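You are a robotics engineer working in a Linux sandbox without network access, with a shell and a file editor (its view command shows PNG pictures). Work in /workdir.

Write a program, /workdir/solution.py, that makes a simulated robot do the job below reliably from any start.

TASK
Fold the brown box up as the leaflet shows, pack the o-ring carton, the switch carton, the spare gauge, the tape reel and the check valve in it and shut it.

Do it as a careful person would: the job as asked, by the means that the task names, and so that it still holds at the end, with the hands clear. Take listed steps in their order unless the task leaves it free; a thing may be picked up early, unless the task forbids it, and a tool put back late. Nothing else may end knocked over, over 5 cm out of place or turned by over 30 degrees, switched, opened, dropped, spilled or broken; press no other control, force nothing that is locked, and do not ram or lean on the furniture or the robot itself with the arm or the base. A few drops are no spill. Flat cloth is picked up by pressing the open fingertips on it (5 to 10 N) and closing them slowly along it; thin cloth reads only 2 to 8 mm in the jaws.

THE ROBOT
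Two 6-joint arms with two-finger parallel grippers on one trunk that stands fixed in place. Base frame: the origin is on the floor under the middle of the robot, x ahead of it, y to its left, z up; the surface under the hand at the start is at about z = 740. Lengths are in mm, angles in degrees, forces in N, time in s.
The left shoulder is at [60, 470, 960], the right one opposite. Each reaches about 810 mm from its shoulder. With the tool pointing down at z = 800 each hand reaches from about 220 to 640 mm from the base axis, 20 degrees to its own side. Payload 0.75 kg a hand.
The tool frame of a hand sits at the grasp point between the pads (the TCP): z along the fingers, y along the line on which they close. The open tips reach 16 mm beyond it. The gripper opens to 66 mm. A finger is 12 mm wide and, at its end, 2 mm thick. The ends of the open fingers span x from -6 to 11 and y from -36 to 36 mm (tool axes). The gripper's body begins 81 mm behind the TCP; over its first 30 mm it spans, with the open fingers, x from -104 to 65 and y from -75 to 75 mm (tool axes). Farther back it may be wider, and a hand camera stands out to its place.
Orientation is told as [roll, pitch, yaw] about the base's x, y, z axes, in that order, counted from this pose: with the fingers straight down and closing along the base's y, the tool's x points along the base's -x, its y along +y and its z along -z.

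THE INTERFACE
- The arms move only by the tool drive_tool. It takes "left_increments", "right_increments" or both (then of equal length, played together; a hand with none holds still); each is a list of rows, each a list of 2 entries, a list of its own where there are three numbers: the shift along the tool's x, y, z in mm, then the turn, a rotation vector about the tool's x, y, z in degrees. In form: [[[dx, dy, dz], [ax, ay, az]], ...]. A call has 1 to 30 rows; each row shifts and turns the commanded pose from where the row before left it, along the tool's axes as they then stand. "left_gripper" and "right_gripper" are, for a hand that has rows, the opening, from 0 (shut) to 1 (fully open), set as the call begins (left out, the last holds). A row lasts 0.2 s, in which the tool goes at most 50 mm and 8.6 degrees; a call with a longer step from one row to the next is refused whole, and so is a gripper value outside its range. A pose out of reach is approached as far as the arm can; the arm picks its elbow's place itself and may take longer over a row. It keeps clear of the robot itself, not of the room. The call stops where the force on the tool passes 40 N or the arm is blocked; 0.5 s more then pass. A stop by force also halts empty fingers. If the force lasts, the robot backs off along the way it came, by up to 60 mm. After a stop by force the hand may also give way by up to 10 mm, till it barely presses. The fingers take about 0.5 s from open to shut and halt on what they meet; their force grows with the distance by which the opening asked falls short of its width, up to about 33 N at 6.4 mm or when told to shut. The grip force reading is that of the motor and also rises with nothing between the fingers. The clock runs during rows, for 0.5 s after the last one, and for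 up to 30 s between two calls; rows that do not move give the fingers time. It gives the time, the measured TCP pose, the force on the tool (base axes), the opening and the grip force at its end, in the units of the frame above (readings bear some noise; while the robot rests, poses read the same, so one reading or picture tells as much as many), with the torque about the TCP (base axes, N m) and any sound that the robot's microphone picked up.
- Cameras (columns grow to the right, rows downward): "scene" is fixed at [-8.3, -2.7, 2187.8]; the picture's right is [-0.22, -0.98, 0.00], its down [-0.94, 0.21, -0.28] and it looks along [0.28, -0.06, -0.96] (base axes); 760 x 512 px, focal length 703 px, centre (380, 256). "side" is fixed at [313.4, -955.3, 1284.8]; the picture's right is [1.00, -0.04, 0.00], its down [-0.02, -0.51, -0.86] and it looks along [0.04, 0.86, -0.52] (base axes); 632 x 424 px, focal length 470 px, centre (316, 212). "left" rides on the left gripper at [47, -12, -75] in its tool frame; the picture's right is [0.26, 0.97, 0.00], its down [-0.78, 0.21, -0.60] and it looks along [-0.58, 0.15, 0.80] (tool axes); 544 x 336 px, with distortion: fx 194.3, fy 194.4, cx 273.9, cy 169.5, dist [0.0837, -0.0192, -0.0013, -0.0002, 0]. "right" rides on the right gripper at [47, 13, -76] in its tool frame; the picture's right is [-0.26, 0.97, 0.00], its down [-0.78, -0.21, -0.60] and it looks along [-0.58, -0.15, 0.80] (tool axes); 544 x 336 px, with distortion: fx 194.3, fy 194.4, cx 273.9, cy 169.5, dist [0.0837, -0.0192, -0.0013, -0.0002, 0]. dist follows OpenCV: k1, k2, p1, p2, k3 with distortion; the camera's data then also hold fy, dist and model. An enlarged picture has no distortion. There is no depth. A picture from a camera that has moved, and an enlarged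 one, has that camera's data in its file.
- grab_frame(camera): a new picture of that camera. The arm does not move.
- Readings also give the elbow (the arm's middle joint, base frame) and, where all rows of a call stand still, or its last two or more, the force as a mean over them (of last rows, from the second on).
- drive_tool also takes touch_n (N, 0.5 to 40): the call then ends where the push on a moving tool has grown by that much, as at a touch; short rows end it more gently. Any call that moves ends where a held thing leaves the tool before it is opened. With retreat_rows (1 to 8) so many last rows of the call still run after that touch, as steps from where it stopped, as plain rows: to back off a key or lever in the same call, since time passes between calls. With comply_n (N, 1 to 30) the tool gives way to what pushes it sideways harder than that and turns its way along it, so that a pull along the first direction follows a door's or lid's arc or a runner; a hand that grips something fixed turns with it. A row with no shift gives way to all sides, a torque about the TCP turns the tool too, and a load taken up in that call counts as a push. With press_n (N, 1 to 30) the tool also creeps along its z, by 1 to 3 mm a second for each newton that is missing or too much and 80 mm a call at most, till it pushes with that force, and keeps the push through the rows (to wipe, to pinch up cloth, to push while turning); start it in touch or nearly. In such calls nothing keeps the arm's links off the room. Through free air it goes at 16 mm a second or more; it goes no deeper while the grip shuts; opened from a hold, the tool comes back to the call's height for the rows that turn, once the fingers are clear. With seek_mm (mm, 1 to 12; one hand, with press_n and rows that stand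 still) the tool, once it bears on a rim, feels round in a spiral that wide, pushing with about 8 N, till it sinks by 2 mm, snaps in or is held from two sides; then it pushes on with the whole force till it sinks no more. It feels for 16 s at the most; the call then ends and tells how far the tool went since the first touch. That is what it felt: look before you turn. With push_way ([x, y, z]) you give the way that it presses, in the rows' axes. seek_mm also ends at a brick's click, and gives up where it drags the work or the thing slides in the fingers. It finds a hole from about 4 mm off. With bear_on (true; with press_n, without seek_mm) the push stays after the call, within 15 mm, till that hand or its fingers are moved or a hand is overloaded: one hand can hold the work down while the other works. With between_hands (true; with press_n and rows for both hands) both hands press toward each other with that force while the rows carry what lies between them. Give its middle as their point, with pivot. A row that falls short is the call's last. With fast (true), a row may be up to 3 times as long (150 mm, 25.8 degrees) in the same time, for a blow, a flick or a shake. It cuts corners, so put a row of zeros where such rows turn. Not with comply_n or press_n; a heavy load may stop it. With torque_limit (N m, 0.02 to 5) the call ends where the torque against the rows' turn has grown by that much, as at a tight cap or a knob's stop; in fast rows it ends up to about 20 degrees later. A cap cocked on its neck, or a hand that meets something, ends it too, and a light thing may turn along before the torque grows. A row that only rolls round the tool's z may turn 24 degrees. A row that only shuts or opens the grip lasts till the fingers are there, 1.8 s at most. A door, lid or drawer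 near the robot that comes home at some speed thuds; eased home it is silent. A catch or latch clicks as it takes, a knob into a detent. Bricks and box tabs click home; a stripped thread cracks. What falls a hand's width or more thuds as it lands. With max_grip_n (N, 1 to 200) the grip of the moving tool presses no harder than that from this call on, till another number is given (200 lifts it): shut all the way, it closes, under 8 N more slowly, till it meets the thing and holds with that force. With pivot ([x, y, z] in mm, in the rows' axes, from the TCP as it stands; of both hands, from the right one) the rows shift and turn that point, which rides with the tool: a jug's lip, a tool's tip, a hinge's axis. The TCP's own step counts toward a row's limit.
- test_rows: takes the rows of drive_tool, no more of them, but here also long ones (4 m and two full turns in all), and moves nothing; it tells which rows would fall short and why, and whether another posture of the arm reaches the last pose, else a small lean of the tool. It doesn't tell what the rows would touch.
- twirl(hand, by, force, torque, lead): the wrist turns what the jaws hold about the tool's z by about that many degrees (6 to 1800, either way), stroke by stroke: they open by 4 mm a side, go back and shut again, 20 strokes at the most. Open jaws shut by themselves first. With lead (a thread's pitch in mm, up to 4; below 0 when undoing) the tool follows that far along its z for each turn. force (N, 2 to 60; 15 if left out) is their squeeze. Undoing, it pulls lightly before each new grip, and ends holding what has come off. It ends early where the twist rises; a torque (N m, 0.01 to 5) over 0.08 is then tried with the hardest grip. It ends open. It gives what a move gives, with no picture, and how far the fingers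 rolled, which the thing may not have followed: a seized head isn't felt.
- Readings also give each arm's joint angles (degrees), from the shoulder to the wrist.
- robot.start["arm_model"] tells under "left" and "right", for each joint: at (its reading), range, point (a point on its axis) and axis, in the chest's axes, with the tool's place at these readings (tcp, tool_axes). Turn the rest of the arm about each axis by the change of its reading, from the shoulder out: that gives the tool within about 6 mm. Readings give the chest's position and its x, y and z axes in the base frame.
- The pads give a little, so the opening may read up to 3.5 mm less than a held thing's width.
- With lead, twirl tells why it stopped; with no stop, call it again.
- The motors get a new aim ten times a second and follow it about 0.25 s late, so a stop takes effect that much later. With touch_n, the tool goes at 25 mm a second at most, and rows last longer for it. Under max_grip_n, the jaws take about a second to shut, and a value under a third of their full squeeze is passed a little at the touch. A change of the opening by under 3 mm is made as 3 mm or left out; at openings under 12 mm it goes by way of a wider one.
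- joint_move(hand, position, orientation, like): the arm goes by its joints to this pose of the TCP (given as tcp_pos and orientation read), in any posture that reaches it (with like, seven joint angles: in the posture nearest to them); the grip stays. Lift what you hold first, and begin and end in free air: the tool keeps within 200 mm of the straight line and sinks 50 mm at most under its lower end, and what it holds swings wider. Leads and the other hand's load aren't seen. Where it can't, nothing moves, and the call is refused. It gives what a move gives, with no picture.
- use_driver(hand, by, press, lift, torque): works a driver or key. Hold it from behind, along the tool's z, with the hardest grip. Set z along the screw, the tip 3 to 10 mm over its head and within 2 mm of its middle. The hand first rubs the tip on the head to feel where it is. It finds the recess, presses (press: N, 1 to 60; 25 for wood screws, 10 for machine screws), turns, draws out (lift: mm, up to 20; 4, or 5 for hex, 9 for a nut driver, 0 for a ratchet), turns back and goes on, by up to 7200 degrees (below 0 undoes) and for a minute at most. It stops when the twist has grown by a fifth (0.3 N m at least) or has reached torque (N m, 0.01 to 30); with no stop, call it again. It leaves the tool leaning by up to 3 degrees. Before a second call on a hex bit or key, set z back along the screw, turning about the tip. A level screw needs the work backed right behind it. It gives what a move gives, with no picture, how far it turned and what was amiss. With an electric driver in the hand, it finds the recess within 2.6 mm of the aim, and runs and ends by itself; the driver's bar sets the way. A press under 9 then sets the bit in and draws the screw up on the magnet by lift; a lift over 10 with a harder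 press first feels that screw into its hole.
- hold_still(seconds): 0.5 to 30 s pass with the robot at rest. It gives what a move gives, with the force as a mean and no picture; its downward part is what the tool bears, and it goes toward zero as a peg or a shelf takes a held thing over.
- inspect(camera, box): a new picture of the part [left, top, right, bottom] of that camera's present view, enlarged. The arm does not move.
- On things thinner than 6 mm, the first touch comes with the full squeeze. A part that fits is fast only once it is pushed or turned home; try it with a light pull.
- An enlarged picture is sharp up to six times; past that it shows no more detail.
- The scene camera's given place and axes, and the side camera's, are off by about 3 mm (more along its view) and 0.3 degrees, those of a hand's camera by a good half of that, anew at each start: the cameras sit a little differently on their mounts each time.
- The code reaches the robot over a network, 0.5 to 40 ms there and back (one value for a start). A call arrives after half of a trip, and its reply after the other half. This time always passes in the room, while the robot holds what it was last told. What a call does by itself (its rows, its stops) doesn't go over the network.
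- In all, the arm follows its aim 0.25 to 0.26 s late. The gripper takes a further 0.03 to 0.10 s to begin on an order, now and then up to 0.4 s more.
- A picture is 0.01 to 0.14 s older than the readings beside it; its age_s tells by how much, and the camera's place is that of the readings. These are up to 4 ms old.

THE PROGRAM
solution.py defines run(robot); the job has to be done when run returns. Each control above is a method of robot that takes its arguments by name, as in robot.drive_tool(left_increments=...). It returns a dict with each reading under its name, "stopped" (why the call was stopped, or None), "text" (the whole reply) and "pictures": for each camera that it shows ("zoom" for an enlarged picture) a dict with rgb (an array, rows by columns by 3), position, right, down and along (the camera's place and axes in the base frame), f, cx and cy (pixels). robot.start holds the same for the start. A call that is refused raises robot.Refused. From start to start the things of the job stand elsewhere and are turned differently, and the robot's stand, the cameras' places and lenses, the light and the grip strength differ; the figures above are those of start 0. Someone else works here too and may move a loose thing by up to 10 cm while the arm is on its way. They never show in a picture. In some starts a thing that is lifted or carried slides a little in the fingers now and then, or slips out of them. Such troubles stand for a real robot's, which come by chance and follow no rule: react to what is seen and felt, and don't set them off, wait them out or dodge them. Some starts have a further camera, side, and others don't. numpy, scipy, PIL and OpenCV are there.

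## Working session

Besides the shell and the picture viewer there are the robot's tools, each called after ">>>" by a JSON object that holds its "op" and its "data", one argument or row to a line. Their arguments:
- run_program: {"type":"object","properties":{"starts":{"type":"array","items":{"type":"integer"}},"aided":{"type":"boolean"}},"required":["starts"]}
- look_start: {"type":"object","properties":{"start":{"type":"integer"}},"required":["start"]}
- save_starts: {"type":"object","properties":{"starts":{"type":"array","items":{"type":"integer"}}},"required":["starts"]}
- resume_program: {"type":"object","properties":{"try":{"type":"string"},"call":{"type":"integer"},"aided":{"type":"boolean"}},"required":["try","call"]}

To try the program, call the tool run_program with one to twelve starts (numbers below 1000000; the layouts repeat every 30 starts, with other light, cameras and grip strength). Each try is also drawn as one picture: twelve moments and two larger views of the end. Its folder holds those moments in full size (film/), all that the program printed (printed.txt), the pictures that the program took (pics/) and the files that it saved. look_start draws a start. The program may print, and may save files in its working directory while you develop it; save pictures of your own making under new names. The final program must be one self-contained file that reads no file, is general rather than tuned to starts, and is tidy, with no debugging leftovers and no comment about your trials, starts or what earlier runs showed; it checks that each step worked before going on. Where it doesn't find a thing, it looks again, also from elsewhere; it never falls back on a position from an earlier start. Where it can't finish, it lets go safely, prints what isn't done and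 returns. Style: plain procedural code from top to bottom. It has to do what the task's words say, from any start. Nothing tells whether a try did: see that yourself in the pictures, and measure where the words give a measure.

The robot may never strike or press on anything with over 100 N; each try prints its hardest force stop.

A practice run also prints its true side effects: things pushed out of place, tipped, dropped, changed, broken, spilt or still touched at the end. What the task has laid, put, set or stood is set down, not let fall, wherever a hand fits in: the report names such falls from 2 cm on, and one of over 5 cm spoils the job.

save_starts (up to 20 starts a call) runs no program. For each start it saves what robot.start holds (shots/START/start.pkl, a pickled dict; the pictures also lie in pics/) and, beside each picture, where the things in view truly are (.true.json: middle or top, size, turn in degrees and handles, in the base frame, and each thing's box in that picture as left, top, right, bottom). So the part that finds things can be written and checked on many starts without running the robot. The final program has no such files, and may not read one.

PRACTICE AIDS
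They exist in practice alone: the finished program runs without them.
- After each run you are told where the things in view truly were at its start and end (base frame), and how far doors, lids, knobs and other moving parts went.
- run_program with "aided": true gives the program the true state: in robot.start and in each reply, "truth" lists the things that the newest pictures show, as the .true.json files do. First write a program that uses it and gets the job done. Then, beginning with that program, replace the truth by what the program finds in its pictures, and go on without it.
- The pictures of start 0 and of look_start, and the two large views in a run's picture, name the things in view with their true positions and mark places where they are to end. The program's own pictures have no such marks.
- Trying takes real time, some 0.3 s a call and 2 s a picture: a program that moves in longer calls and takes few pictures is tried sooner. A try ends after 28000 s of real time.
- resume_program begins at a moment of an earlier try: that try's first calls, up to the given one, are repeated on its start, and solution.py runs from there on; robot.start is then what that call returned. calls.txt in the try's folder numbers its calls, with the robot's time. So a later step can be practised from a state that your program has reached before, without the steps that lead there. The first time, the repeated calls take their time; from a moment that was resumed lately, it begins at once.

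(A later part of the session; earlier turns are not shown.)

```bash
cd /workdir; cat ops.py
```

```text
SHIFTS = {"side+": (-70, -35, 0, 35, 70), "side-": (-70, -35, 0, 35, 70), "inner": (-22, 0, 22),
          "wing+": (-45, -20, 10), "wing-": (-10, 20, 45), "flap": (-50, 0, 50)}
WIDTH = {"side+": 52.9, "side-": 52.9, "inner": 51.2, "wing+": 44.5, "wing-": 44.5, "flap": 44.5}
REST = np.zeros(3)


def sprung(angle):
    """Where a crease comes to rest after being bent this far."""
    return max(0.0, 0.58 * angle - 8)


def crease(name, shift=0.0):
    """A point on a crease, so far along it from the panel's middle; the ways out, up and along."""
    parent, point, way, _ = PANELS[name]
    R, t = placed(S.box)[parent]
    out, middle = np.array([*way, 0.0]), GRIDS[name].mean(0)
    along = np.cross(out, UP)
    place = np.array([*point, 0.0])
    return R @ (place + along * ((middle - place) @ along + shift)) + t, R @ out, R[:, 2], R @ along


def raised(pose, height=55.0):
    return (pose[0] + height * UP, *pose[1:])


def slants(shifts):
    """Ways for either hand to stand across a crease, each with how much it is disliked."""
    return [((slant / 45) ** 2 + (shift / 90) ** 2, hand, shift, slant, flip)
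            for hand in HANDS for shift in shifts for slant in range(-35, 36, 7) for flip in (1, -1)]


def others_than(name):
    return card_points(S.box, [n for n in PANELS if n not in family(name)]), 0, 12


def go(poses, grips=None):
    """Bring hands from where they wait to poses over the work."""
    drive({hand: swing(hand, raised(pose, 40)[:2]) + line((pose[0] + 40 * UP, pose[1], REST), (*pose[:2], REST), 20)
           for hand, pose in poses.items()}, {hand: pose[2] for hand, pose in poses.items()}, wait=3)


def pinch_pose(name, shift, slant, flip, angle, width):
    """One fingertip just inside a crease, the other beyond the panel's edge and turned up by an angle."""
    point, out, up, along = crease(name, shift)
    tip = point - 7 * out + (1.5 + 5 * abs(np.sin(np.radians(slant)))) * up
    T = turn(along, angle)
    return tip + T @ out * width / 2, T @ frame(turn(out, slant) @ -up, flip * out), width


def plan_pinch(name):
    def poses(hand, *way):
        flat = pinch_pose(name, *way, -2.6, 66)
        return [raised(flat), flat] + [pinch_pose(name, *way, angle, 55) for angle in (23, 46)]
    point, out = crease(name)[:2]
    overhang = shortfall(point[0] + out[0] * (WIDTH[name] + 7) - S.table.front, 3, 10)
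    options = [((slant / 10) ** 2 + (shift / 150) ** 2 + overhang, hand, shift, slant, flip) for hand in HANDS
               for shift in SHIFTS[name] for slant in (-12, -8, -4, 0, 4, 8, 12) for flip in (1, -1)]
    return ranked(options, poses, [around(), others_than(name)])[0]


def pinch(name):
    """Start a flat panel: pinch it between its edge and its crease, and roll it up."""
    cost, (hand, *way) = plan_pinch(name)
    note("pinch", name, round(cost, 2), hand, way)
    afford(cost)
    out, amend = crease(name)[1], np.eye(3)
    span, flat = min(66, WIDTH[name] + 12), -np.degrees(3 / (WIDTH[name] + 7))

    def at(angle, width, push, inward=0.0):
        (p, R, _), tip = pinch_pose(name, *way, angle, width), pinch_pose(name, *way, angle, 0)[0]
        return tip + amend @ (p - tip), amend @ R, -push * UP - inward * out

    def rolled():
        across = where(hand)[1][:, 1]
        return np.degrees(np.arcsin(across[2] * np.sign(across @ out)))
    go({hand: (*raised(at(flat, span, 0), 30)[:2], span)})
    look_close(hand, low=name)
    move(hand, raised(at(flat, span, 0), 6), pace=8)
    settle(hand)
    aim, top, push = flat - 0.2, 0.0, 16.0
    move(hand, at(aim, span, 0), at(aim, span, push), pace=4)
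    for _ in range(3):
        if rolled() - flat > 0.45:
            aim -= rolled() - flat
            move(hand, at(aim, span, push))
    move(hand, grip=25, wait=5, max_grip_n=11)
    width = opening(hand)
    show(hand, "shut")
    for angle in (2, 6, 10, 15, 20, 25, 31, 37, 44):
        if opening(hand) < WIDTH[name] - 12:
            break
        force = S.reply[hand + "_contact_force"]
        push = min(22 + max(0.0, 16 - force[2]), push + min(6.0, 0.7 * (34 - np.linalg.norm(force))))
        move(hand, at(angle, width - angle / 12, push * (1 - 0.3 * (angle / 46) ** 3), 3), pace=8, wait=0, max_grip_n=14 if angle > 2 else 11)
        note("    r%d ph%.1f th%.1f w%.1f P%.0f" % (angle, rolled(), true_angles().get(name, 0), opening(hand) - WIDTH[name], push), np.degrees(rotvec(pinch_pose(name, *way, angle, 0)[1].T @ where(hand)[1])), np.round(S.reply[hand + "_contact_force"]))
        amend = turn(np.degrees(rotvec(pinch_pose(name, *way, angle, 0)[1] @ where(hand)[1].T)), 0.8) @ amend
        top = rolled() if opening(hand) > WIDTH[name] - 12 else top
    S.box[name], amend = min(sprung(top), 11 if name == "inner" else 90), np.eye(3)
    move(hand, (None, None, -6 * UP), wait=0)
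    move(hand, (S.arm[hand].goal[0] + 4 * UP, None, REST), grip=opening(hand) + 3.5, pace=6, wait=1)
    show(hand, "eased")
    for _ in range(3):
        move(hand, raised(at(min(angle, 30), 66, 0), 8), raised(at(min(angle, 12), 66, 0), 14), raised(at(0, 66, 0), 40), grip=66, pace=10)
        show(hand, "PINCHED %s %.0f(%.0f)" % (name, S.box[name], true_angles().get(name, 0)))
        if name != "inner" or in_place(hand_view(hand)):
            return
        snap("hanging", 150, hand, True)
        move(hand, at(0, 66, 0), at(0, 66, 6), (at(0, 66, 0)[0] + 6 * out + 3 * UP, None, REST), pace=5)
    raise Trouble("the blank hangs on the hand")


def started(name):
    """Whether a panel stands far enough off the table for a fingertip to get under it."""
    return S.box[name] > 10


def hold_pose(hand, x, y, veer, tilt, roll):
    """Shut fingers standing on the card at a place given in the box's axes."""
    p = box_point(x, y, 3 + 3 * np.sin(np.radians(tilt)))
    away = p - SHOULDER[hand]
    return p, lean(np.degrees(np.arctan2(away[1], away[0])) + veer, tilt, roll), 0


def stands(hand, places):
    """Ways for a hand to stand on these places, each with how much it is disliked."""
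    return [((tilt / 60) ** 2 + (veer / 80) ** 2, hand, x, y, veer, tilt, roll) for x, y in places
            if box_point(x, y)[0] > S.table.front + 12 for veer in (-40, -20, 0, 20, 40) for tilt in (15, 25, 35, 45) for roll in (-90, 0, 90)]


def plan_hold(hand, places, card, partner):
    """How a hand can hold the box down, clear of the card and of the other hand."""
    def poses(*option):
        return [raised(hold_pose(*option)), hold_pose(*option)]
    return ranked(stands(hand, places), poses, [around(), (card, 2, 12), (hand_points(partner), 25, 60)])[0]


def plan_pair(options, poses_of, obstacles, places, card):
    """The best way for one hand to work while the other holds the box down."""
    ways, pairs = ranked(options, poses_of, obstacles), []
    for hand in HANDS:
        for cost, way in [w for w in ways if w[1][0] == hand][:3]:
            more, hold = plan_hold(other(hand), places, card, poses_of(*way))
            pairs.append((cost + more, way, hold))
    return min(pairs, key=lambda pair: pair[0])


def hold_down(hold, force):
    hand, (p, R, _) = hold[0], hold_pose(*hold)
    move(hand, (p + 8 * UP, R), pace=12, wait=0)
    move(hand, p, (p, R, -force * UP), pace=4)


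def let_go(hand):
    p = S.arm[hand].goal[0]
    move(hand, (p, None, REST), p + 8 * UP, p + 60 * UP, pace=12, wait=0)


def between(goal, k):
    """The box, part of the way from how it is to a goal."""
    return {**S.box, **{name: S.box[name] + k * (value - S.box[name]) for name, value in goal.items()}}


def drag(x, y, yaw):
    """Slide the box over the table under the fingertips of both hands."""
    goal = {"x": x, "y": y, "yaw": S.box["yaw"] + wrap(yaw - S.box["yaw"])}
    front = HANDS[int(np.cos(np.radians(S.box["yaw"])) > 0)]

    def spot(k, place):
        R, t = placed(between(goal, k))["base"]
        return R @ [*place, 0] + t

    def poses(hand, *hold):
        p, R, _ = hold_pose(hand, *hold)
        return [(p + spot(k, hold[:2]) - spot(0, hold[:2]) + z * UP, R, 0) for k, z in ((0, 55), (0, 0), (0.5, 0), (1, 0))]
    holds = {}
    for hand, ys in ((front, (-30, -60) if S.box["front"] > 5 else (-60, -110)), (other(front), (220, 265))):
        options = [(dislike + (y == ys[0]) / 2, hand, x, y, *way) for dislike, _, x, y, *way in stands(hand, [(0, y) for y in ys])]
        holds[hand] = ranked(options, poses, [around(), (card_points(S.box), 2, 12)])[0][1]
    note("drag", np.array(list(goal.values())), holds)
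    go({hand: raised(hold_pose(*hold), 40) for hand, hold in holds.items()})
    paths = {}
    for hand, hold in holds.items():
        p, R, _ = hold_pose(*hold)
        way = [p + spot(k, hold[1:3]) - spot(0, hold[1:3]) for k in np.linspace(0, 1, 21)]
        paths[hand] = [(p, R, -7 * UP)] + [(b, R, 2.8 * unit(b - a) - 7 * UP) for a, b in zip(way, way[1:])]
    drive({hand: route(hand, [path[0][0] + 6 * UP], 12) for hand, path in paths.items()}, wait=0)
    drive({hand: route(hand, [path[0][0], path[0]], 4) for hand, path in paths.items()}, wait=1)
    drive({hand: route(hand, path[1:], 30) for hand, path in paths.items()})

    def lack(hand):
        return (paths[hand][-1][0] - where(hand)[0]) * [1, 1, 0]
    for _ in range(3):
        note("   lack", lack("left"), lack("right"), angles())
        if max(np.linalg.norm(lack(hand)) for hand in HANDS) > 4:
            drive({hand: route(hand, [S.arm[hand].goal[0] + np.clip(lack(hand), -20, 20)], 6) for hand in HANDS})
    ends = {hand: paths[hand][-1][0] - lack(hand) for hand in HANDS}
    drive({hand: route(hand, [(p, None, -7 * UP), (p, None, REST), p + 8 * UP, p + 60 * UP], 12) for hand, p in ends.items()}, wait=0)
    S.box.update(goal)


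def bend_pose(name, box, shift, slant, flip, lap):
    """The outer finger behind a panel of the box as it would stand, lapping the panel's edge."""
    _, point, way, _ = PANELS[name]
    R, t = placed(box)[name]
    way, middle = np.array([*way, 0.0]), GRIDS[name].mean(0)
    along, out = np.cross(way, UP), placed(box)["base"][0] @ way
    edge = R @ (np.array([*point, -1.5]) + along * (middle @ along + shift) + WIDTH[name] * way) + t
    tip = edge - lap * (UP if R @ way @ out > 0 else R @ way)
    tip[2] = max(tip[2], TABLE + 4) + 5 * abs(np.sin(np.radians(slant)))
    return tip - 33 * out, frame(turn(out, slant) @ -UP, flip * out), 66


def plan_bend(name, goal):
    root = next(iter(goal))
    states = [between(goal, k) for k in np.linspace(0, 1, 5)]
    card = np.vstack([card_points(box) for box in states])
    y0 = 0 if PANELS[root][0] == "base" else 215
    places = [(x, y0 + y) for x in (-60, 0, 60) for y in (-60, 60)]

    def poses(hand, *way):
        path = [bend_pose(name, box, *way, 10) for box in states]
        return [raised(path[0])] + path
    return plan_pair(slants(SHIFTS[name]), poses, [around(), others_than(root)], places, card)


def bend(name, goal):
    """With the box held down, push a panel by its edge till the creases stand at the goal's angles."""
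    cost, (hand, *way), hold = plan_bend(name, goal)
    note("bend", name, round(cost, 2), hand, way, hold)
    afford(cost)
    root = next(iter(goal))
    go({hand: raised(bend_pose(name, S.box, *way, 0), 25), hold[0]: raised(hold_pose(*hold), 60)})
    look_close(hand, low=name)
    hold_down(hold, 15)
    hinge, out, _, along = crease(root)

    def at(k, lap, effort=1.0):
        box = between(goal, k)
        p, R, _ = bend_pose(name, box, *way, lap)
        arm = p + 33 * out - hinge
        arm -= (arm @ along) * along
        push = (1.0 * box[root] + 15) * np.cross(along, arm) / (arm @ arm) - 2.2 * max(0.0, unit(arm) @ out) * out
        return p, R, effort * push
    lap = min(14, bend_pose(name, S.box, 0, 0, 1, 0)[0][2] - TABLE - 3)
    p, R, _ = at(0, lap)
    move(hand, (p + 7 * out + 25 * UP, R), p + 7 * out, pace=8)
    move(hand, at(0, lap, 0), *[at(k, lap) for k in np.linspace(0, 0.5, 16)], pace=4)
    move(hand, *[at(k, lap) for k in np.linspace(0.5, 1, 16)], pace=4)
    high = np.inf
    for _ in range(4):
        p, R, push = S.arm[hand].goal
        before, high = high, where(hand)[0][2] - p[2]
        show(hand, "press %.1f" % push[2])
        if high < 1 or push[2] < -22 or before - 0.8 < high < 6:
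            break
        move(hand, (p, R, push - min(7.0, 2.5 * high) * UP))
    move(hand, *[at(k, lap, max(0.0, 2.5 * k - 1.5)) for k in np.linspace(1, 0.35, 10)], pace=8, wait=0)
    move(hand, S.arm[hand].goal[0] + 5 * out, S.arm[hand].goal[0] + 5 * out + 50 * UP, pace=12, wait=0)
    let_go(hold[0])
    S.box.update({crease: sprung(angle) for crease, angle in goal.items()})


def ear_pose(name, hand, veer, tilt, flip, angle, width):
    """Fingers astride an ear that stands at an angle, leaning along it away from their shoulder."""
    side = PANELS[name][0]
    sx, sy = np.sign(GRIDS[name].mean(0)[:2])
    R, t = placed({**S.box, name: angle, side: 90})[name]
    p = R @ [sx * 132, sy * (83.25 + 46), 0] + t
    across = placed({**S.box, name: max(angle, -15), side: 90})[name][0][:, 2]
    away = p - SHOULDER[hand]
    z = lean(np.degrees(np.arctan2(away[1], away[0])) + veer, tilt)[:, 2]
    return p, frame(z - (z @ across) * across, flip * across), width


def plan_ear(name, far):
    def poses(*way):
        first = ear_pose(name, *way, S.box[name], 36)
        return [raised(first), first] + [ear_pose(name, *way, angle, 11) for angle in np.linspace(max(S.box[name], -15), far, 9)]
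    options = [((tilt / 30) ** 2, hand, veer, tilt, flip) for hand in HANDS
               for veer, tilt in [(0, 0)] + [(v, t) for v in (-40, 0, 40) for t in (12, 24)] for flip in (1, -1)]
    card = np.vstack([card_points({**S.box, name: angle}) for angle in (S.box[name], 60, 120)])
    return plan_pair(options, poses, [around(), others_than(PANELS[name][0])], [(x, y) for x in (-55, 0, 55) for y in (-55, 0, 55)], card)


def fold_ear(name, far):
    """With the box held down, take an ear between the fingers and turn it well past square so that it stays."""
    cost, way, hold = plan_ear(name, far)
    hand, side = way[0], PANELS[name][0]
    note("ear", name, round(cost, 2), way, hold)
    afford(cost)

    def at(angle, effort):
        return (*ear_pose(name, *way, angle, 0)[:2], effort * placed({**S.box, name: angle})[name][0][:, 2])
    lie = crease(side)[1] * 45 * np.cos(np.radians(S.box[side]))
    p, R, _ = at(S.box[name], 0)
    go({hand: (p + lie + 50 * UP, R, 36), hold[0]: raised(hold_pose(*hold), 70)})
    look_close(hand)
    hold_down(hold, 12)
    p, R, _ = at(S.box[name], 0)
    first = max(S.box[name], -15)
    move(hand, (p + lie + 25 * UP, R), p + lie, at(first, 0), pace=8, wait=1)
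    move(hand, grip=5.5, wait=7)
    show(hand, "forked")
    move(hand, *[at(angle, np.clip(angle / 150, 0.2, 0.5)) for angle in np.linspace(first, far, 26)], pace=8)
    snap("far", 150, hand)
    move(hand, *[at(angle, 0) for angle in np.linspace(far, 88, 12)], pace=8, wait=0)
    p = S.arm[hand].goal[0]
    move(hand, grip=16, wait=2)
    move(hand, p + 6 * UP, p + 60 * UP, pace=12, wait=0)
    let_go(hold[0])
    S.box.update({name: sprung(far), side: 90.0})


def squeeze_pose(name, tilt, flip, angle, gap):
    """One finger behind an ear that stands at an angle, the other so far outside the side wall."""
    sx, sy = np.sign(GRIDS[name].mean(0)[:2])
    inside, along = 47 * np.sin(np.radians(angle)) + 1.5, 47 * np.cos(np.radians(angle))
    width, across = min(66, inside + 1.5 + gap), unit(box_point(1, 0) - box_point(0, 0))
    p = box_point(sx * (101.5 - inside + width / 2), sy * (83.25 + along + 10 + max(0.0, -sy * tilt) / 4), 32)
    return p, turn(across, -tilt) @ frame(-UP, flip * across), width


def plan_squeeze(name):
    def poses(hand, *way):
        path = [squeeze_pose(name, *way, angle, gap) for angle, gap in ((50, 20), (120, 20), (175, 0))]
        return [raised(path[0])] + path
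    options = [((tilt / 25) ** 2, hand, tilt, flip) for hand in HANDS for tilt in range(-24, 25, 8) for flip in (1, -1)]
    card = np.vstack([card_points({**S.box, name: angle}) for angle in (90, 130)])
    return plan_pair(options, poses, [around(), others_than(PANELS[name][0])], [(x, y) for x in (-55, 0, 55) for y in (-55, 0, 55)], card)


def squeeze_ear(name):
    """With the box held down, squeeze an ear flat against its side wall, so that it comes to rest square."""
    cost, (hand, *way), hold = plan_squeeze(name)
    note("squeeze", name, round(cost, 2), hand, way, hold)
    afford(cost)
    first = S.box[name] - 25
    go({hand: raised(squeeze_pose(name, *way, first, 30), 50), hold[0]: raised(hold_pose(*hold), 70)})
    look_close(hand)
    hold_down(hold, 12)
    move(hand, *[squeeze_pose(name, *way, angle, 30)[:2] for angle in np.linspace(first, 120, 8)], pace=8, wait=0)
    for angle, gap in ((128, 16), (136, 11), (145, 7), (154, 4), (164, 2), (178, 0), (165, 0), (152, 0), (138, 0), (120, 0), (85, 2)):
        p, R, width = squeeze_pose(name, *way, angle, gap)
        move(hand, (p, R), pace=5, grip=width, wait=7 if width < 12 else 1, max_grip_n=10)
        if angle in (145, 178, 120):
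            snap(str(angle), 150, hand)
    move(hand, squeeze_pose(name, *way, 75, 12)[0], grip=squeeze_pose(name, *way, 75, 12)[2], pace=5)
    let_go(hand)
    let_go(hold[0])
    S.box[name] = 93.0


# How the front wall rolls: the angles of its three creases, the hand's tilt, and how far from the edge it pushes.
ROLL = np.array([(0, 0, 11, 40, 15), (20, 4, 20, 40, 15), (58, 11, 27, 40, 20), (89, 20, 35, 40, 36),
                 (91, 62, 37, 38, 36), (91, 92, 42, 18, 20), (91, 95, 61, 0, 13)], float)


def roll_state(k):
    *angles, tilt, lap = (np.interp(k, range(len(ROLL)), column) for column in ROLL.T)
    return {**S.box, **{name: max(angle, S.box[name]) for name, angle in zip(("front", "rim", "inner"), angles)}}, tilt, lap


def roll_pose(shift, slant, flip, k, width=None, gap=6):
    """The inner finger on the inner wall's outer face and, without a width, the outer one so far behind the front wall."""
    box, tilt, lap = roll_state(k)
    R, t = placed(box)["inner"]
    hinge, out, _, along = crease("front")
    T, wall = turn(along, -tilt), -R[:, 1]
    back = turn(along, 22 - tilt) @ UP
    edge = R @ [shift, -197.5, -1.5] + t
    tip = edge - 15 * back + 2 * T @ out if np.cross(wall, back) @ along > 0 else edge - lap * wall
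    tip -= back * min(0.0, tip[2] - TABLE - 3)
    if width is None:
        inward = placed(box)["front"][0][:, 2]
        width = min(60.0, gap - ((tip - hinge) @ inward + 1.5) / (T @ out @ inward))
    return tip + T @ out * width / 2, T @ frame(turn(out, slant) @ -UP, flip * out), width, R[:, 2]


def plan_roll():
    def poses(hand, *way):
        path = [roll_pose(*way, k, width)[:3] for k, width in ((0, 0), (1, 0), (2, 40), (3, 40), (4, None), (5, None), (6, None))]
        return [raised(path[0])] + path
    card = np.vstack([card_points(roll_state(k)[0]) for k in (0, 3, 4)])
    options = [((slant / 6) ** 2 + (shift / 60) ** 2, hand, shift, slant, flip)
               for hand in HANDS for shift in (-20, 0, 20) for slant in (-12, -6, 0, 6, 12) for flip in (1, -1)]
    return plan_pair(options, poses, [around(), others_than("front")], [(x, y) for x in (-40, 0, 40) for y in (30, 60)], card)


def roll_front():
    """With the box held down, raise the front wall, roll the inner wall over the ears and squeeze its tabs home."""
    cost, (hand, *way), hold = plan_roll()
    note("roll", round(cost, 2), hand, way, hold)
    afford(cost)
    out, fresh = crease("front")[1], S.box["front"] < 25

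    def at(k, width, effort=1.0, gap=6):
        p, R, _, push = roll_pose(*way, k, width, gap)
        return p, R, effort * (np.interp(k, (2, 3, 4, 5), (1, 3, 3, 0.5)) * push - 2.0 * max(0.0, 1 - k / 2) * out)
    p, R, _ = at(0, 0) if fresh else at(2, 44)
    go({hand: (p + 10 * out + 40 * UP, R, 0 if fresh else 44), hold[0]: raised(hold_pose(*hold), 70)})
    look_close(hand, low="inner" if fresh else "front")
    hold_down(hold, 15)
    if fresh:
        p, R, _ = at(0, 0)
        move(hand, (p + 10 * out + 20 * UP, R), p + 10 * out, pace=8)
        move(hand, at(0, 0, 0), *[at(k, 0) for k in np.linspace(0, 1.6, 20)], pace=4)
        for k, width in ((1.7, 10), (1.8, 20), (1.9, 30), (2, 40)):
            move(hand, at(k, width), pace=8, grip=width, wait=1)
        snap("open", 150, hand)
        move(hand, *[at(k, 40) for k in np.linspace(2, 3, 16)], pace=5)
        snap("3", 150, hand)
    else:
        for k in (2, 2.25, 2.5, 2.75, 3):
            move(hand, at(k, None, 0, 0), pace=5, grip=roll_pose(*way, k, None, 0)[2], wait=1)
            snap("again", 150, hand)
    for k in (3.3, 3.6, 4, 4.33, 4.67, 5, 5.33, 5.67, 6):
        move(hand, at(k, None), pace=4, grip=roll_pose(*way, k)[2], wait=1)
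        if k in (3.6, 4, 5, 6):
            snap(str(k), 150, hand)
    S.box.update(front=51.0, rim=54.0, inner=60.0, **dict.fromkeys(("side+", "side-", "front ear+", "front ear-"), 90.0))
    move(hold[0], (None, None, -9 * UP), wait=0)
    seat_tabs(hand, *at(6, None)[:2], roll_pose(*way, 6)[2] + 8)
    let_go(hand)
    let_go(hold[0])


def seat_tabs(hand, p, R, width):
    """Squeeze the inner wall against the front wall, draw it down into the slots and press on the rim."""
    hinge, out = crease("front")[:2]
    p = np.array([*p[:2], TABLE + 12])
    move(hand, (p + 2 * out, R, -2 * UP), pace=4, grip=width)
    snap("low", 150, hand)
    show(other(hand), "holder")
    p += out * ((hinge - 3.4 * out - p) @ out)
    for _ in range(7):
        move(hand, (p + UP, None, REST), pace=3, grip=0, wait=7, max_grip_n=200)
        snap("shut", 150, hand)
        if opening(hand) < 9.6:
            break
        move(hand, p - 4 * UP, grip=opening(hand) + 4, wait=3)
    show(other(hand), "holder")
    move(hand, wait=5, max_grip_n=5)
    snap("eased", 150, hand)
    move(hand, (p - 3 * UP, None, -8 * UP), pace=2)
    snap("drawn", 150, hand)
    move(hand, (p - 6 * UP, None, -14 * UP), pace=2)
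    snap("drawn", 150, hand)
    move(hand, (p - 6 * UP, None, REST), grip=24, wait=3, max_grip_n=200)
    snap("freed", 150, hand)
    move(hand, p + 61 * UP, pace=10, wait=0)
    rim = box_point(0, -81, 57)
    move(hand, rim + 12 * UP, grip=0, wait=5)
    settle(hand)
    move(hand, rim, (rim, None, -22 * UP), pace=3)
    show(hand, "rim")
```

```bash
cd /workdir; cat main.py lid.py dev.py
```

```text
def facing():
    """1 where the lid lies to the robot's right, -1 where it lies to its left."""
    return -np.sign(np.cos(np.radians(S.box["yaw"])))


def pair(name):
    """The far and the near one of two like panels."""
    return (name + "-", name + "+")[::int(facing())]


def station(name=None):
    """Where the box is best worked on: in the middle, or off to one side for its long creases."""
    x, y = max(372, S.table.front + 76), 10
    if name and "ear" in name and name == pair(name[:-1])[1]:
        x = max(x, 408)
    if name and name[:-1] in ("side", "wing"):
        x, y = 405, 110
        if name == pair(name[:-1])[1] and not started(name):
            x, y = max(408, S.table.front + 125 + WIDTH[name]), 90
    return x, y * facing(), 90 + 90 * facing()


def work_zone():
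    """The part of the table that the box is going to cover."""
    names = [None, *pair("side"), *pair("wing")]
    return footprint([S.box] + [{**S.box, **dict(zip(POSE, station(name)))} for name in names])


def clear_table():
    """Put aside the things that lie where the box is to be worked on."""
    for _ in range(12):
        find_things()
        zone = work_zone()
        close = [name for name, place in S.things.items() if (zone[:, :2] @ place[:2] + zone[:, 2]).max() < 62]
        if not close:
            return
        plans = {name: plan_carry(name, free_places(name, zone), False) for name in close}
        name = min(close, key=lambda name: plans[name][0])
        attempt(carry, name, plans[name], 40)
    raise Trouble("things lie in the way")


def bring(goal, plan):
    """Drag the box to the best place near a station, unless the next step's plan is as good where it lies."""
    def cost(x, y, yaw):
        lying, S.box = S.box, {**S.box, "x": x, "y": y, "yaw": yaw}
        zone = footprint([S.box])
        total = plan()[0] + shortfall((S.leaflet[:, :2] @ zone[:, :2].T + zone[:, 2]).max(1).min(), 5, 20)
        S.box = lying
        return total
    for tries in range(4):
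        pose = np.array([S.box[name] for name in POSE])
        here = cost(*pose) + S.setbacks // 2 if (abs(wrap(pose - goal)) < (45, 50, 7 + tries)).all() else np.inf
        if here < 2:
            return
        there, shift = min((cost(goal[0] + shift, *goal[1:]) + abs(shift) / 30, shift) for shift in (-12, 0, 15, 30))
        if here < there + 1 + tries:
            return
        clear_table()
        attempt(drag, goal[0] + shift, *goal[1:])
        look_over()


def retreat():
    """Let go of whatever is held, and draw both hands off the work."""
    for hand in sorted(HANDS, key=opening, reverse=True):
        for _ in range(3):
            p, R, _ = S.arm[hand].goal
            try:
                if p[2] < 900:
                    move(hand, (p, R, REST), grip=min(66, opening(hand) + 16) if opening(hand) > 1 else 0, wait=4, max_grip_n=200)
                    move(hand, p - 25 * R[:, 2], p - 25 * R[:, 2] + 50 * UP, pace=10)
                break
            except Trouble as trouble:
                print("While drawing back:", trouble)


def attempt(action, *arguments):
    """Do one action; where it is stopped, draw back so that it can be tried in another way."""
    try:
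        result = action(*arguments)
        S.setbacks = 0
        return result
    except Trouble as trouble:
        print(f"{action.__name__} was stopped: {trouble}")
        S.setbacks += 1
        retreat()


def start_panel(name):
    """Pinch a panel till it stands off the table."""
    for _ in range(14):
        if started(name):
            return
        bring(station(name), lambda: plan_pinch(name))
        attempt(pinch, name)
        look_over()
    raise Trouble(f"the {name} panel does not come off the table")


def raise_panel(name, far, least):
    """Bend a panel so far, again and again, till it rests at the least angle that will do."""
    for tries in range(7):
        if S.box[name] >= least - tries:
            return
        start_panel(name)
        bring(station(name), lambda: plan_bend(name, {name: far}))
        attempt(bend, name, {name: min(170, far + 4 * tries)})
        look_over(*family(name))
        if S.box[name] < 35:
            S.box.update(dict.fromkeys(family(name), 0.0))
    raise Trouble(f"the {name} panel does not stay up")


def turn_ear(name):
    """Turn an ear in till it rests square."""
    for _ in range(7):
        if S.box[name] >= 86:
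            return
        if S.box[name] < 55:
            bring(station(name), lambda: plan_ear(name, 150))
            attempt(fold_ear, name, 150)
        else:
            bring(station(name), lambda: plan_squeeze(name))
            attempt(squeeze_ear, name)
        look_over(PANELS[name][0], name)
    raise Trouble(f"the {name} does not stay in")


def raise_sides():
    clear_table()
    far, near = pair("side")
    start_panel(near)
    for name in (far, near):
        raise_panel(name, 166, 84)


def turn_ears():
    for names in zip(pair("front ear"), pair("back ear")):
        for name in names:
            turn_ear(name)


def lock_front():
    """Roll the front wall over the ears till its tabs are heard to go home."""
    S.clicks = 0
    for _ in range(6):
        start_panel("inner")
        bring(station(), plan_roll)
        attempt(roll_front)
        S.box.update(front=90.0, rim=90.0, inner=90.0)
        look_over("front")
        if S.clicks >= 2 and S.box["front"] > 80:
            S.box["front"] = 90.0
            return
        S.box.update(dict.fromkeys(family("front"), 0.0) if S.box["front"] < 25 else {"rim": 54.0, "inner": 60.0})
    raise Trouble("the tabs of the front wall are not home")


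def raise_lid_edges():
    far, near = pair("wing")
    start_panel(near)
    for name, reach, least in ((far, 170, 87), (near, 170, 87), ("flap", 130, 60)):
        raise_panel(name, reach, least)


def packed(name):
    """Whether a thing was last seen inside the box's walls."""
    if name not in S.things:
        return False
    local = (body(name, *S.things[name]) - box_point(0, 0)) @ rot_z(np.radians(S.box["yaw"]))
    return abs(local[:, 0]).max() < 94 and -73 < local[:, 1].min() and local[:, 1].max() < 86


def pack():
    """Put the things in the box one by one, till all are seen to lie in it."""
    bring(station(), plan_lid)
    laid = set()
    for _ in range(18):
        find_things()
        loose = [name for name in THINGS if name not in laid or not packed(name)]
        if not loose:
            return
        for name in [name for name in loose if name in S.things][:1]:
            plan = plan_carry(name, box_places(name), True)
            if plan[0] > 5 and packed(name):
                laid.add(name)
                continue
            if plan[0] > 5:
                plan = min(plan, plan_carry(name, free_places(name, work_zone()), False), key=lambda plan: plan[0])
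            laid = laid | {name} if attempt(carry, name, plan, 72) else laid - {name}
        look_over()
    raise Trouble("not in the box: " + ", ".join(name for name in THINGS if not packed(name)))


def shut():
    """Bring the lid over till it is seen to stay shut."""
    S.things = {}
    for _ in range(6):
        attempt(shut_lid)
        attempt(look_at_lid)
        if S.box["back"] > 80 and S.box["back"] + S.box["lid"] > 170:
            return
    raise Trouble("the lid does not stay shut")


STEPS = [("finding the blank", calibrate), ("raising the sides", raise_sides), ("turning the ears in", turn_ears),
         ("locking the front wall", lock_front), ("creasing the lid's wings and flap", raise_lid_edges),
         ("packing", pack), ("shutting the lid", shut)]


# How the lid comes over: the angles of the back wall and of the lid's crease, and how far from that it is pushed.
SWING = np.array([(0, 0, 125), (42, 24, 120), (70, 29, 115), (90, 38, 110), (90, 58, 110), (90, 79, 110), (90, 92, 110)], float)


def lid_state(k, flap=None):
    back, lid = (np.interp(k, range(len(SWING)), [first, *column[1:]])
                 for first, column in zip((min(S.box["back"], 20), min(S.box["lid"], 10)), SWING.T))
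    return {**S.box, "back": back, "lid": lid, "flap": S.box["flap"] if flap is None else flap}


def front_hand():
    return HANDS[int(np.cos(np.radians(S.box["yaw"])) > 0)]


def clash(poses, boxes, skip):
    """How near a hand comes to the card, other than the panels it is to touch, as both move."""
    names = [name for name in PANELS if name not in skip]
    return shortfall(min(room(pose, card_points(box, names)) for pose, box in zip(poses, boxes)), 0, 10)


def poke_pose(name, box, spot, way, veer, tilt, roll):
    """Shut fingertips on a spot of a panel's outer face, leaning toward the box's back (1) or front (-1)."""
    R, t = placed(box)[name]
    axes = lean(S.box["yaw"] + 90 * way + veer, tilt, roll)
    tip = R @ [*spot, -1.5] + t + axes @ (np.tanh(4 * R[:, 2] @ axes) * [-5.5, -2, 0])
    while name == "lid" and room((tip, axes, 0), np.linspace((-30, 302.5, 0), (30, 302.5, 0), 13) @ R.T + t) < 1:
        tip -= R[:, 2]
    return tip + max(0.0, TABLE + 18 - tip[2]) * UP, axes, 0


def rim_pose(*way):
    return poke_pose("rim", S.box, (0, -144), 1, *way)


def watch_pose(*way):
    p, R, _ = rim_pose(*way)
    return p - 70 * R[:, 2], R, 66


def push_pose(k, veer, tilt, roll):
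    spot = (0, 139.6 + np.interp(k, range(len(SWING)), SWING[:, 2]))
    return poke_pose("lid", lid_state(k), spot, -1, veer, tilt - np.interp(k, (4, 6), (0, 10)), roll)


def tuck_pose(k, flap, *way):
    return poke_pose("flap", lid_state(k, flap), (0, 302.5 + np.interp(k, (4.75, 5), (30, 16))), 1, *way)


def plan_lid():
    """How one hand holds the rim and tucks the flap in, and how the other pushes the lid over."""
    pushes, tucks = (0, 1, 2, 3, 4, 6), ((4, None), (4, 125), (5, 106))

    def push_poses(hand, *way):
        return [push_pose(k, *way) for k in pushes]

    def tuck_poses(hand, *way):
        return [tuck_pose(*state, *way) for state in tucks] + [rim_pose(*way), watch_pose(*way)]
    leans = [(veer, tilt, roll) for veer in (-30, -15, 0, 15, 30) for tilt in (50, 57) for roll in (0, 180)]
    push = ranked([((way[0] / 40) ** 2 + clash(push_poses(0, *way), map(lid_state, pushes), ["lid", "flap"]), other(front_hand()), *way)
                   for way in leans], push_poses, [around()])[0]
    tuck = ranked([((way[0] / 30) ** 2 + clash(tuck_poses(0, *way), [lid_state(*state) for state in tucks], ["flap", *family("front")]), front_hand(), *way)
                   for way in leans], tuck_poses, [around()])[0]
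    return push[0] + tuck[0], push[1], tuck[1]


def flap_pose(shift, slant, lag, flip, k):
    """Fingers astride the flap as the lid is lifted; they lag behind its turn by so many degrees."""
    R, t = placed(lid_state(k, S.box["flap"] - lag * k))["flap"]
    return R @ [shift, 329, 0] + t, frame(turn(R[:, 2], slant) @ -R[:, 1], flip * R[:, 2]), 10


def lift_lid():
    """Take the lid by its flap and lift it, so that it stays off the table."""
    def poses(hand, *way):
        p, R, _ = flap_pose(*way, 0)
        return [(p - 40 * R[:, 2], R, 34)] + [flap_pose(*way, k) for k in (0, 0.5, 1)]
    options = [((slant / 40) ** 2 + (shift / 50) ** 2 + (lag / 25) ** 2, other(front_hand()), shift, slant, lag, flip)
               for shift in (-30, 0, 30) for slant in (-30, -15, 0, 15, 30) for lag in (0, 7, 14, 21, 28) for flip in (1, -1)]
    cost, (hand, *way) = ranked(options, poses, [around()])[0]
    note("lift", round(cost, 2), hand, way)
    afford(cost)
    go({hand: poses(hand, *way)[0]})
    look_close(hand)
    move(hand, flap_pose(*way, 0)[:2], pace=8)
    move(hand, grip=0, wait=7, max_grip_n=10)
    snap("grip", 250, hand)
    if not 0.9 < opening(hand) < 6:
        raise Trouble("the flap is not between the fingers")
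    move(hand, *[flap_pose(*way, k)[:2] for k in np.linspace(0, 1, 20)], pace=10)
    snap("up", 250, hand)
    move(hand, *[flap_pose(*way, k)[:2] for k in np.linspace(1, 0.4, 10)], pace=10)
    move(hand, grip=30, wait=3)
    p, R, _ = S.arm[hand].goal
    move(hand, p - 50 * R[:, 2], pace=12, wait=0)
    S.box.update(back=10.0, lid=0.0, flap=S.box["flap"] - 6)


def shut_lid():
    """With the box held by its rim, push the lid over; then guide its flap in behind the front wall and press it shut."""
    cost, (back, *push_way), (front, *tuck_way) = plan_lid()
    note("lid", round(cost, 2), push_way, tuck_way)
    afford(cost)
    rear = unit(box_point(0, 1) - box_point(0, 0))

    def push(k, force):
        return (*push_pose(k, *push_way)[:2], force * placed(lid_state(k))["lid"][0][:, 2])

    def tuck(k, flap, gap=0.0):
        (p, R, _), inward = tuck_pose(k, flap, *tuck_way), placed(lid_state(k, flap))["flap"][0][:, 2]
        return p - gap * inward, R, max(0.0, flap - S.box["flap"]) / 22 * inward
    p, R, _ = rim_pose(*tuck_way)
    go({front: (p - 40 * R[:, 2], R, 0)})
    look_close(front)
    p = rim_pose(*tuck_way)[0]
    move(front, p + 8 * UP, pace=10)
    settle(front)
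    move(front, p, (p, R, -12 * UP), pace=4)
    show(front, "rim")
    if S.box["back"] + S.box["lid"] < 25:
        lift_lid()
    p, R, _ = push(0, 0)
    p -= min(8.0, p[2] - TABLE - 18) * UP
    go({back: (p + 90 * rear + 90 * UP, R, 0)})
    move(back, p + 90 * rear, p, pace=10)
    snap("under", 250, back)
    for k in (1, 2, 3, 4):
        move(back, *[push(j, min(1.3, 0.5 * j)) for j in np.linspace(k - 1, k, 10)], pace=7)
        snap("push", 220, back)
    move(back, push(4.2, 1.3), push(4, 0.8), pace=4)
    p = S.arm[front].goal[0]
    move(front, (p, None, REST), p + 6 * UP, p + 10 * UP - 45 * rear, tuck(4, S.box["flap"], 12)[0] - 25 * rear,
         tuck(4, S.box["flap"], 12), pace=8)
    settle(front)
    snap("near", 150, front)
    flaps = np.linspace(S.box["flap"], 125, 14)
    drive({front: route(front, [tuck(4, flap) for flap in flaps], 4), back: route(back, [push(4, f) for f in np.linspace(0.8, 1.8, 14)])})
    snap("tucked", 150, front)
    show(back)
    steps = np.linspace(4, 5, 16)
    drive({front: route(front, [tuck(k, np.interp(k, (4, 4.75, 5), (125, 120, 106))) for k in steps], 8),
           back: route(back, [push(k, 2) for k in steps], 8)})
    snap("in", 150, front)
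    p, R, _ = S.arm[front].goal
    move(front, (p - 50 * R[:, 2], R, REST), pace=8, wait=0)
    snap("left", 150, back)
    move(back, *[push(k, 2) for k in np.linspace(5, 6, 8)], push(6, 6), pace=4)
    snap("pressed", 150, back)
    let_go(back)
    snap("end", 150, back)


def look_at_lid():
    """See from the front and from above where the box lies and how its lid stands."""
    hand, *way = plan_lid()[2]
    go({hand: watch_pose(*way)})
    views = [hand_view(hand)]
    park()
    fit_lid(views + [scene_view(box_point(0, 60, 50), 290)])


def fit_lid(views):
    """Set the box's place and the angles of its back wall and lid to those whose outline fits these views best."""
    def score(box):
        return sum(outlined(view, placed(box)) for view in views) + 0.3 * (box["back"] + box["lid"])
    folds = [{"back": back, "lid": lid} for back in np.arange(0.0, 91, 6) for lid in np.arange(0.0, min(91, back + 31), 6)]
    for slides, sidesteps in ((range(-24, 25, 6), range(-15, 16, 3)), ((-3, 0, 3), range(-3, 4))):
        S.box = max(({**S.box, **fold, **dict(zip("xy", box_point(0, y)))} for y in slides for fold in folds), key=score)
        S.box = max(({**S.box, **dict(zip("xy", box_point(x, 0))), "yaw": S.box["yaw"] + spin} for x in sidesteps for spin in range(-4, 5, 2)), key=score)
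    fold = {name: S.box[name] for name in ("back", "lid")}
    fit_box(views, {"x": 3, "y": 3, "yaw": 2, "back": 4, "lid": 4, "flap": 8}, (6, 4, 3))
    S.box.update(fold)
import pickle,json,time
np.set_printoptions(precision=1,suppress=True,linewidth=170)
TR={}
CAP=[2700]
class OutOfTime(Exception): pass
def heard(r):
    if r.get('time_s',0)>CAP[0]: CAP[0]+=100; raise OutOfTime()
    for t in r.get('truth',[]): TR[t['name']]=t
    for l in r['text'].split('\n'):
        if not l.startswith(('time_s','left_','right_','chest','left joints allow','right joints allow','taken','stops so far')) and 'times;' not in l: print('  !!',l[:200])
SHORT={'right side':'side+','left side':'side-','right front ear':'front ear+','left front ear':'front ear-','right back ear':'back ear+','left back ear':'back ear-','front wall':'front','wall top':'rim','inner wall':'inner','back wall':'back','lid':'lid','lid flap':'flap','right lid wing':'wing+','left lid wing':'wing-'}
AB=lambda n:''.join(w[0] for w in n[:-1].split()).upper()+n[-1] if n[-1] in '+-' else n
def true_angles(): return {SHORT[n[10:]]:t['now'] for n,t in TR.items() if 'now' in t}
LAST={}
def angles():
    ta=true_angles(); b=TR.get('brown box'); r=' '.join('%s=%.0f'%(AB(n),a) for n,a in ta.items() if abs(a-LAST.get(n,0))>.9); LAST.update({n:a for n,a in ta.items() if abs(a-LAST.get(n,0))>.9})
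    if b:
        v=np.r_[b['centre'],b['yaw']]
        if abs(wrap(v-LAST.get('b',0))).max()>.9: LAST['b']=v; r+=' box %s'%v
    return r
def show(h,tag=''):
    p,R=where(h); b=TR.get('brown box',{}); g=S.arm[h].goal
    print(tag,h[0],'d',p-g[0],'rot',np.degrees(rotvec(R@g[1].T)),'F',np.array(S.reply.get(h+'_mean force',S.reply[h+'_contact_force'])),'w',S.reply[h+'_gripper_width'],S.reply[h+'_grasp_force'],'|',angles())
def proj(pic,P):
    D=np.asarray(P,float)-np.asarray(pic['position']); z=D@pic['along']
    return pic['cx']+pic['f']*(D@pic['right'])/z,pic['cy']+pic['f']*(D@pic['down'])/z
CAMS={}
def zoom(cam,P,half):
    if cam not in CAMS: CAMS[cam]=S.robot.start['pictures'].get(cam) or S.robot.grab_frame(camera=cam)['pictures'][cam]
    pic=CAMS[cam]; P=np.array(P,float); u,v=proj(pic,P); w=pic['f']*half/np.linalg.norm(P-pic['position']); H,W=pic['rgb'].shape[:2]
    r=S.robot.inspect(camera=cam,box=[int(max(0,u-w)),int(max(0,v-w*.67)),int(min(W,u+w)),int(min(H,v+w*.67))]); heard(r)
    return r['pictures']['zoom']
NS=[0]
SNAPS=False
SNAP_STAGES=[6]
def snap(tag,half=170,hand=None,force=False):
    if not (SNAPS or force) or 'side' not in S.robot.start['pictures'] and 'side' not in CAMS: return show(hand,tag) if hand else None
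    NS[0]+=1
    try: im=np.ascontiguousarray(zoom('side',(S.arm[hand].goal[0]+box_point(0,0,30))/2 if hand else box_point(0,0,30),half)['rgb'][...,::-1])
    except Exception as e: return print('no snap',e)
    im=cv2.resize(im,(600,400),interpolation=cv2.INTER_AREA)
    cv2.putText(im,tag,(4,18),0,.6,(0,0,255),2); cv2.imwrite('snap%02d.png'%NS[0],im)
    if hand: show(hand,tag)
    else: print(tag,angles())
def overlay(view,camera,box,reach=3,scale=None):
    scale=scale or (2 if view.picture['rgb'].shape[1]<600 else 1)
    im=view.picture['rgb'].copy(); im[np.isnan(view.card),2]+=40
    im=cv2.resize(im,None,fx=scale,fy=scale,interpolation=cv2.INTER_CUBIC); poses=placed(box)
    for name,(R,t) in poses.items():
        P=np.c_[np.array(PANELS[name][3],float),np.zeros(len(PANELS[name][3]))]; P[:,2]=1.5*np.sign((camera[1]-t)@R[:,2])
        P=np.concatenate([np.linspace(a,b,14) for a,b in zip(P,np.roll(P,-1,0))])@R.T+t
        ok=((P-camera[1])@camera[0][:,2]>20)&(first_hit(poses,camera[1],P,name)>.97)
        px=(project(view.picture,camera,P)+.5)*scale-.5
        for a,b,o,o2 in zip(px,px[1:],ok,ok[1:]):
            if o and o2 and abs(a).max()<5000 and abs(b).max()<5000: cv2.line(im,tuple((a*16).astype(int)),tuple((b*16).astype(int)),(0,255,0),1,cv2.LINE_AA,4)
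    for name,local,px,n in find_edges(view,camera,poses,reach):
        for p in px: cv2.circle(im,tuple(((p+.5)*scale-.5).round().astype(int)),1,(255,0,0),-1)
    return im
def sheet(ims,cols,name='v/a.png',width=None):
    if width: ims=[cv2.resize(i,(width,int(i.shape[0]*width/i.shape[1])),interpolation=cv2.INTER_AREA) for i in ims]
    h=max(i.shape[0] for i in ims); w=max(i.shape[1] for i in ims); out=np.zeros((h*-(-len(ims)//cols),w*cols,3),np.uint8)
    for k,i in enumerate(ims): out[k//cols*h:k//cols*h+i.shape[0],k%cols*w:k%cols*w+i.shape[1]]=i
    cv2.imwrite(name,out[...,::-1])
NV=[0]
def seen(views,cameras,slack=None,agree=None):
    NV[0]+=1; pickle.dump((S.box,true_angles(),[(v.hand,c) for v,c in zip(views,cameras)],S.robot.n),open('look%02d.pkl'%NV[0],'wb')); sheet([overlay(v,c,S.box) for v,c in zip(views,cameras)],min(3,len(views)),'look%02d.jpg'%NV[0],660)
    b=TR.get('brown box'); ta=true_angles()
    if b: print('look%02d'%NV[0],''.join((v.hand or 's')[0] for v in views),sum(agree.values()) if agree else '',np.concatenate([np.zeros(0)]+[k for v,k in zip(views,slack.reshape(-1,6)) if v.hand]) if slack is not None else '','err',np.array([S.box['x']-b['centre'][0],S.box['y']-b['centre'][1],wrap(S.box['yaw']-b['yaw'])]),' '.join('%s=%.0f(%.0f)'%(AB(n),S.box[n],ta.get(n,0)) for n in list(PANELS)[1:] if abs(S.box[n]-ta.get(n,0))>3.5))
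TIMES={}
def times(): print('TIME',{k:(v[0],round(v[1]),v[2]) for k,v in TIMES.items()},'cpu %.0f'%time.process_time())
class Counted:
    def __init__(s,robot,n=0): s.r,s.n,s.start,s.Refused=robot,n,robot.start,robot.Refused
    def __getattr__(s,k):
        def f(**a):
            t=time.time(); r=getattr(s.r,k)(**a); s.n+=1
            e=TIMES.setdefault(k+a.get('camera','')[:1],[0,0,0]); e[0]+=1; e[1]+=time.time()-t; e[2]+=len(a.get('left_increments') or a.get('right_increments') or []); return r
        return f
def save(tag):
    d=dict(vars(S)); r=d.pop('robot'); pickle.dump((d,TR,CAMS,r.n),open(f'state_{tag}.pkl','wb')); print('== saved',tag,'at call',r.n)
def load(robot,run,tag):
    d,t,c,n=pickle.load(open(f'/workdir/runs/{run}/state_{tag}.pkl','rb')); vars(S).update(d); TR.update(t); CAMS.update(c); S.robot=Counted(robot,n); S.clicks=0; S.setbacks=0; S.chance=np.random.default_rng(1); angles()

def true_place(n):
    t=TR[n]; c=np.array(t['centre'][:2],float); yaw=t['yaw']
    if n=='spare gauge': c=c+7.5*rot_z(np.radians(yaw))[:2,1]; yaw-=90
    return (*c,yaw)
def true_things(): S.things={n:true_place(n) for n in THINGS if n in TR}
def seen_things():
    if TR: print('things',' '.join('%s %s%s'%(n[:2],np.array(S.things[n]).round().astype(int),(np.array(S.things[n][:2])-true_place(n)[:2]).round().astype(int) if n in TR else '') if n in S.things else n[:2]+' MISSING' for n in THINGS))
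def note(*a): print(*a)
def why(hand,poses):
    solved=[inverse(hand,p,R) for p,R,_ in poses]; q=np.array([s[0] for s in solved])
    c=np.vstack([p+(lambda c:c[c[:,2]<-1])(hand_solid(w)[1])@R.T for p,R,w in poses])
    return 'span %.0f lift %.0f pitch %.0f..%.0f r4 %.0f..%.0f r6 %.0f..%.0f jump %.0f plat %.0f tab %.0f'%(max(s[1] for s in solved),q[:,1].max(),q[:,4].min(),q[:,4].max(),q[:,3].min(),q[:,3].max(),q[:,5].min(),q[:,5].max(),abs(np.diff(q,axis=0)).max(),np.maximum(c[:,0]-175,c[:,2]-855).min(),c[:,2].min()-TABLE)

def play(robot,first=0,last=99,run=None,tag=None):
    import traceback
    if run: load(robot,run,tag or 's%d'%(first-1))
    else: S.reply=robot.start; note_mounts(robot.start); heard(robot.start); begin(Counted(robot))
    t0=time.time()
    for k,(what,step) in list(enumerate(STEPS))[first:last+1]:
        global SNAPS; SNAPS=k in SNAP_STAGES
        try: step()
        except Exception as e:
            print(traceback.format_exc(limit=-3)); print('FAILED',what,e); save('f%d'%k); snap('fail',220,force=True); return
        print('#### done',what,'t=%.0f real %.0f'%(S.reply['time_s'],time.time()-t0),' '.join('%s=%.0f'%(AB(n),a) for n,a in true_angles().items() if abs(a)>1)); save('s%d'%k)
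    times(); print('END',' '.join('%s=%.0f'%(AB(n),a) for n,a in true_angles().items() if abs(a)>1))

def probe(hand,name,tag):
    keep=(dict(S.box),S.offset[hand].copy(),S.arm[hand].goal); pr=globals()['print']; globals()['print']=lambda *a:None
    S.box[name]=S.box[name] or .01
    def tips():
        p,R=where(hand); point,out,up,along=crease(name); y=R[:,1]*np.sign(R[:,1]@out)*opening(hand)/2
        return np.array([[(p+k*y-point)@out,(p+k*y)[2]-TABLE] for k in (-1,1)]).ravel()
    a=tips(); fit_box([hand_view(hand)],{'x':6,'y':6,'yaw':2,name:3},(14,10,6,4,3)); b=tips(); globals()['print']=pr
    print('   probe',tag,'look%02d'%NV[0],'read',a,'seen',b,'angle %.1f'%S.box[name]); show(hand,'   '+tag); S.box,S.offset[hand],S.arm[hand].goal=keep
say=print
def print(*a):
    with open('log.txt','a') as f: say(*a,file=f)
    if str(a[0]).startswith(('FAILED','END')): say(*a)
```

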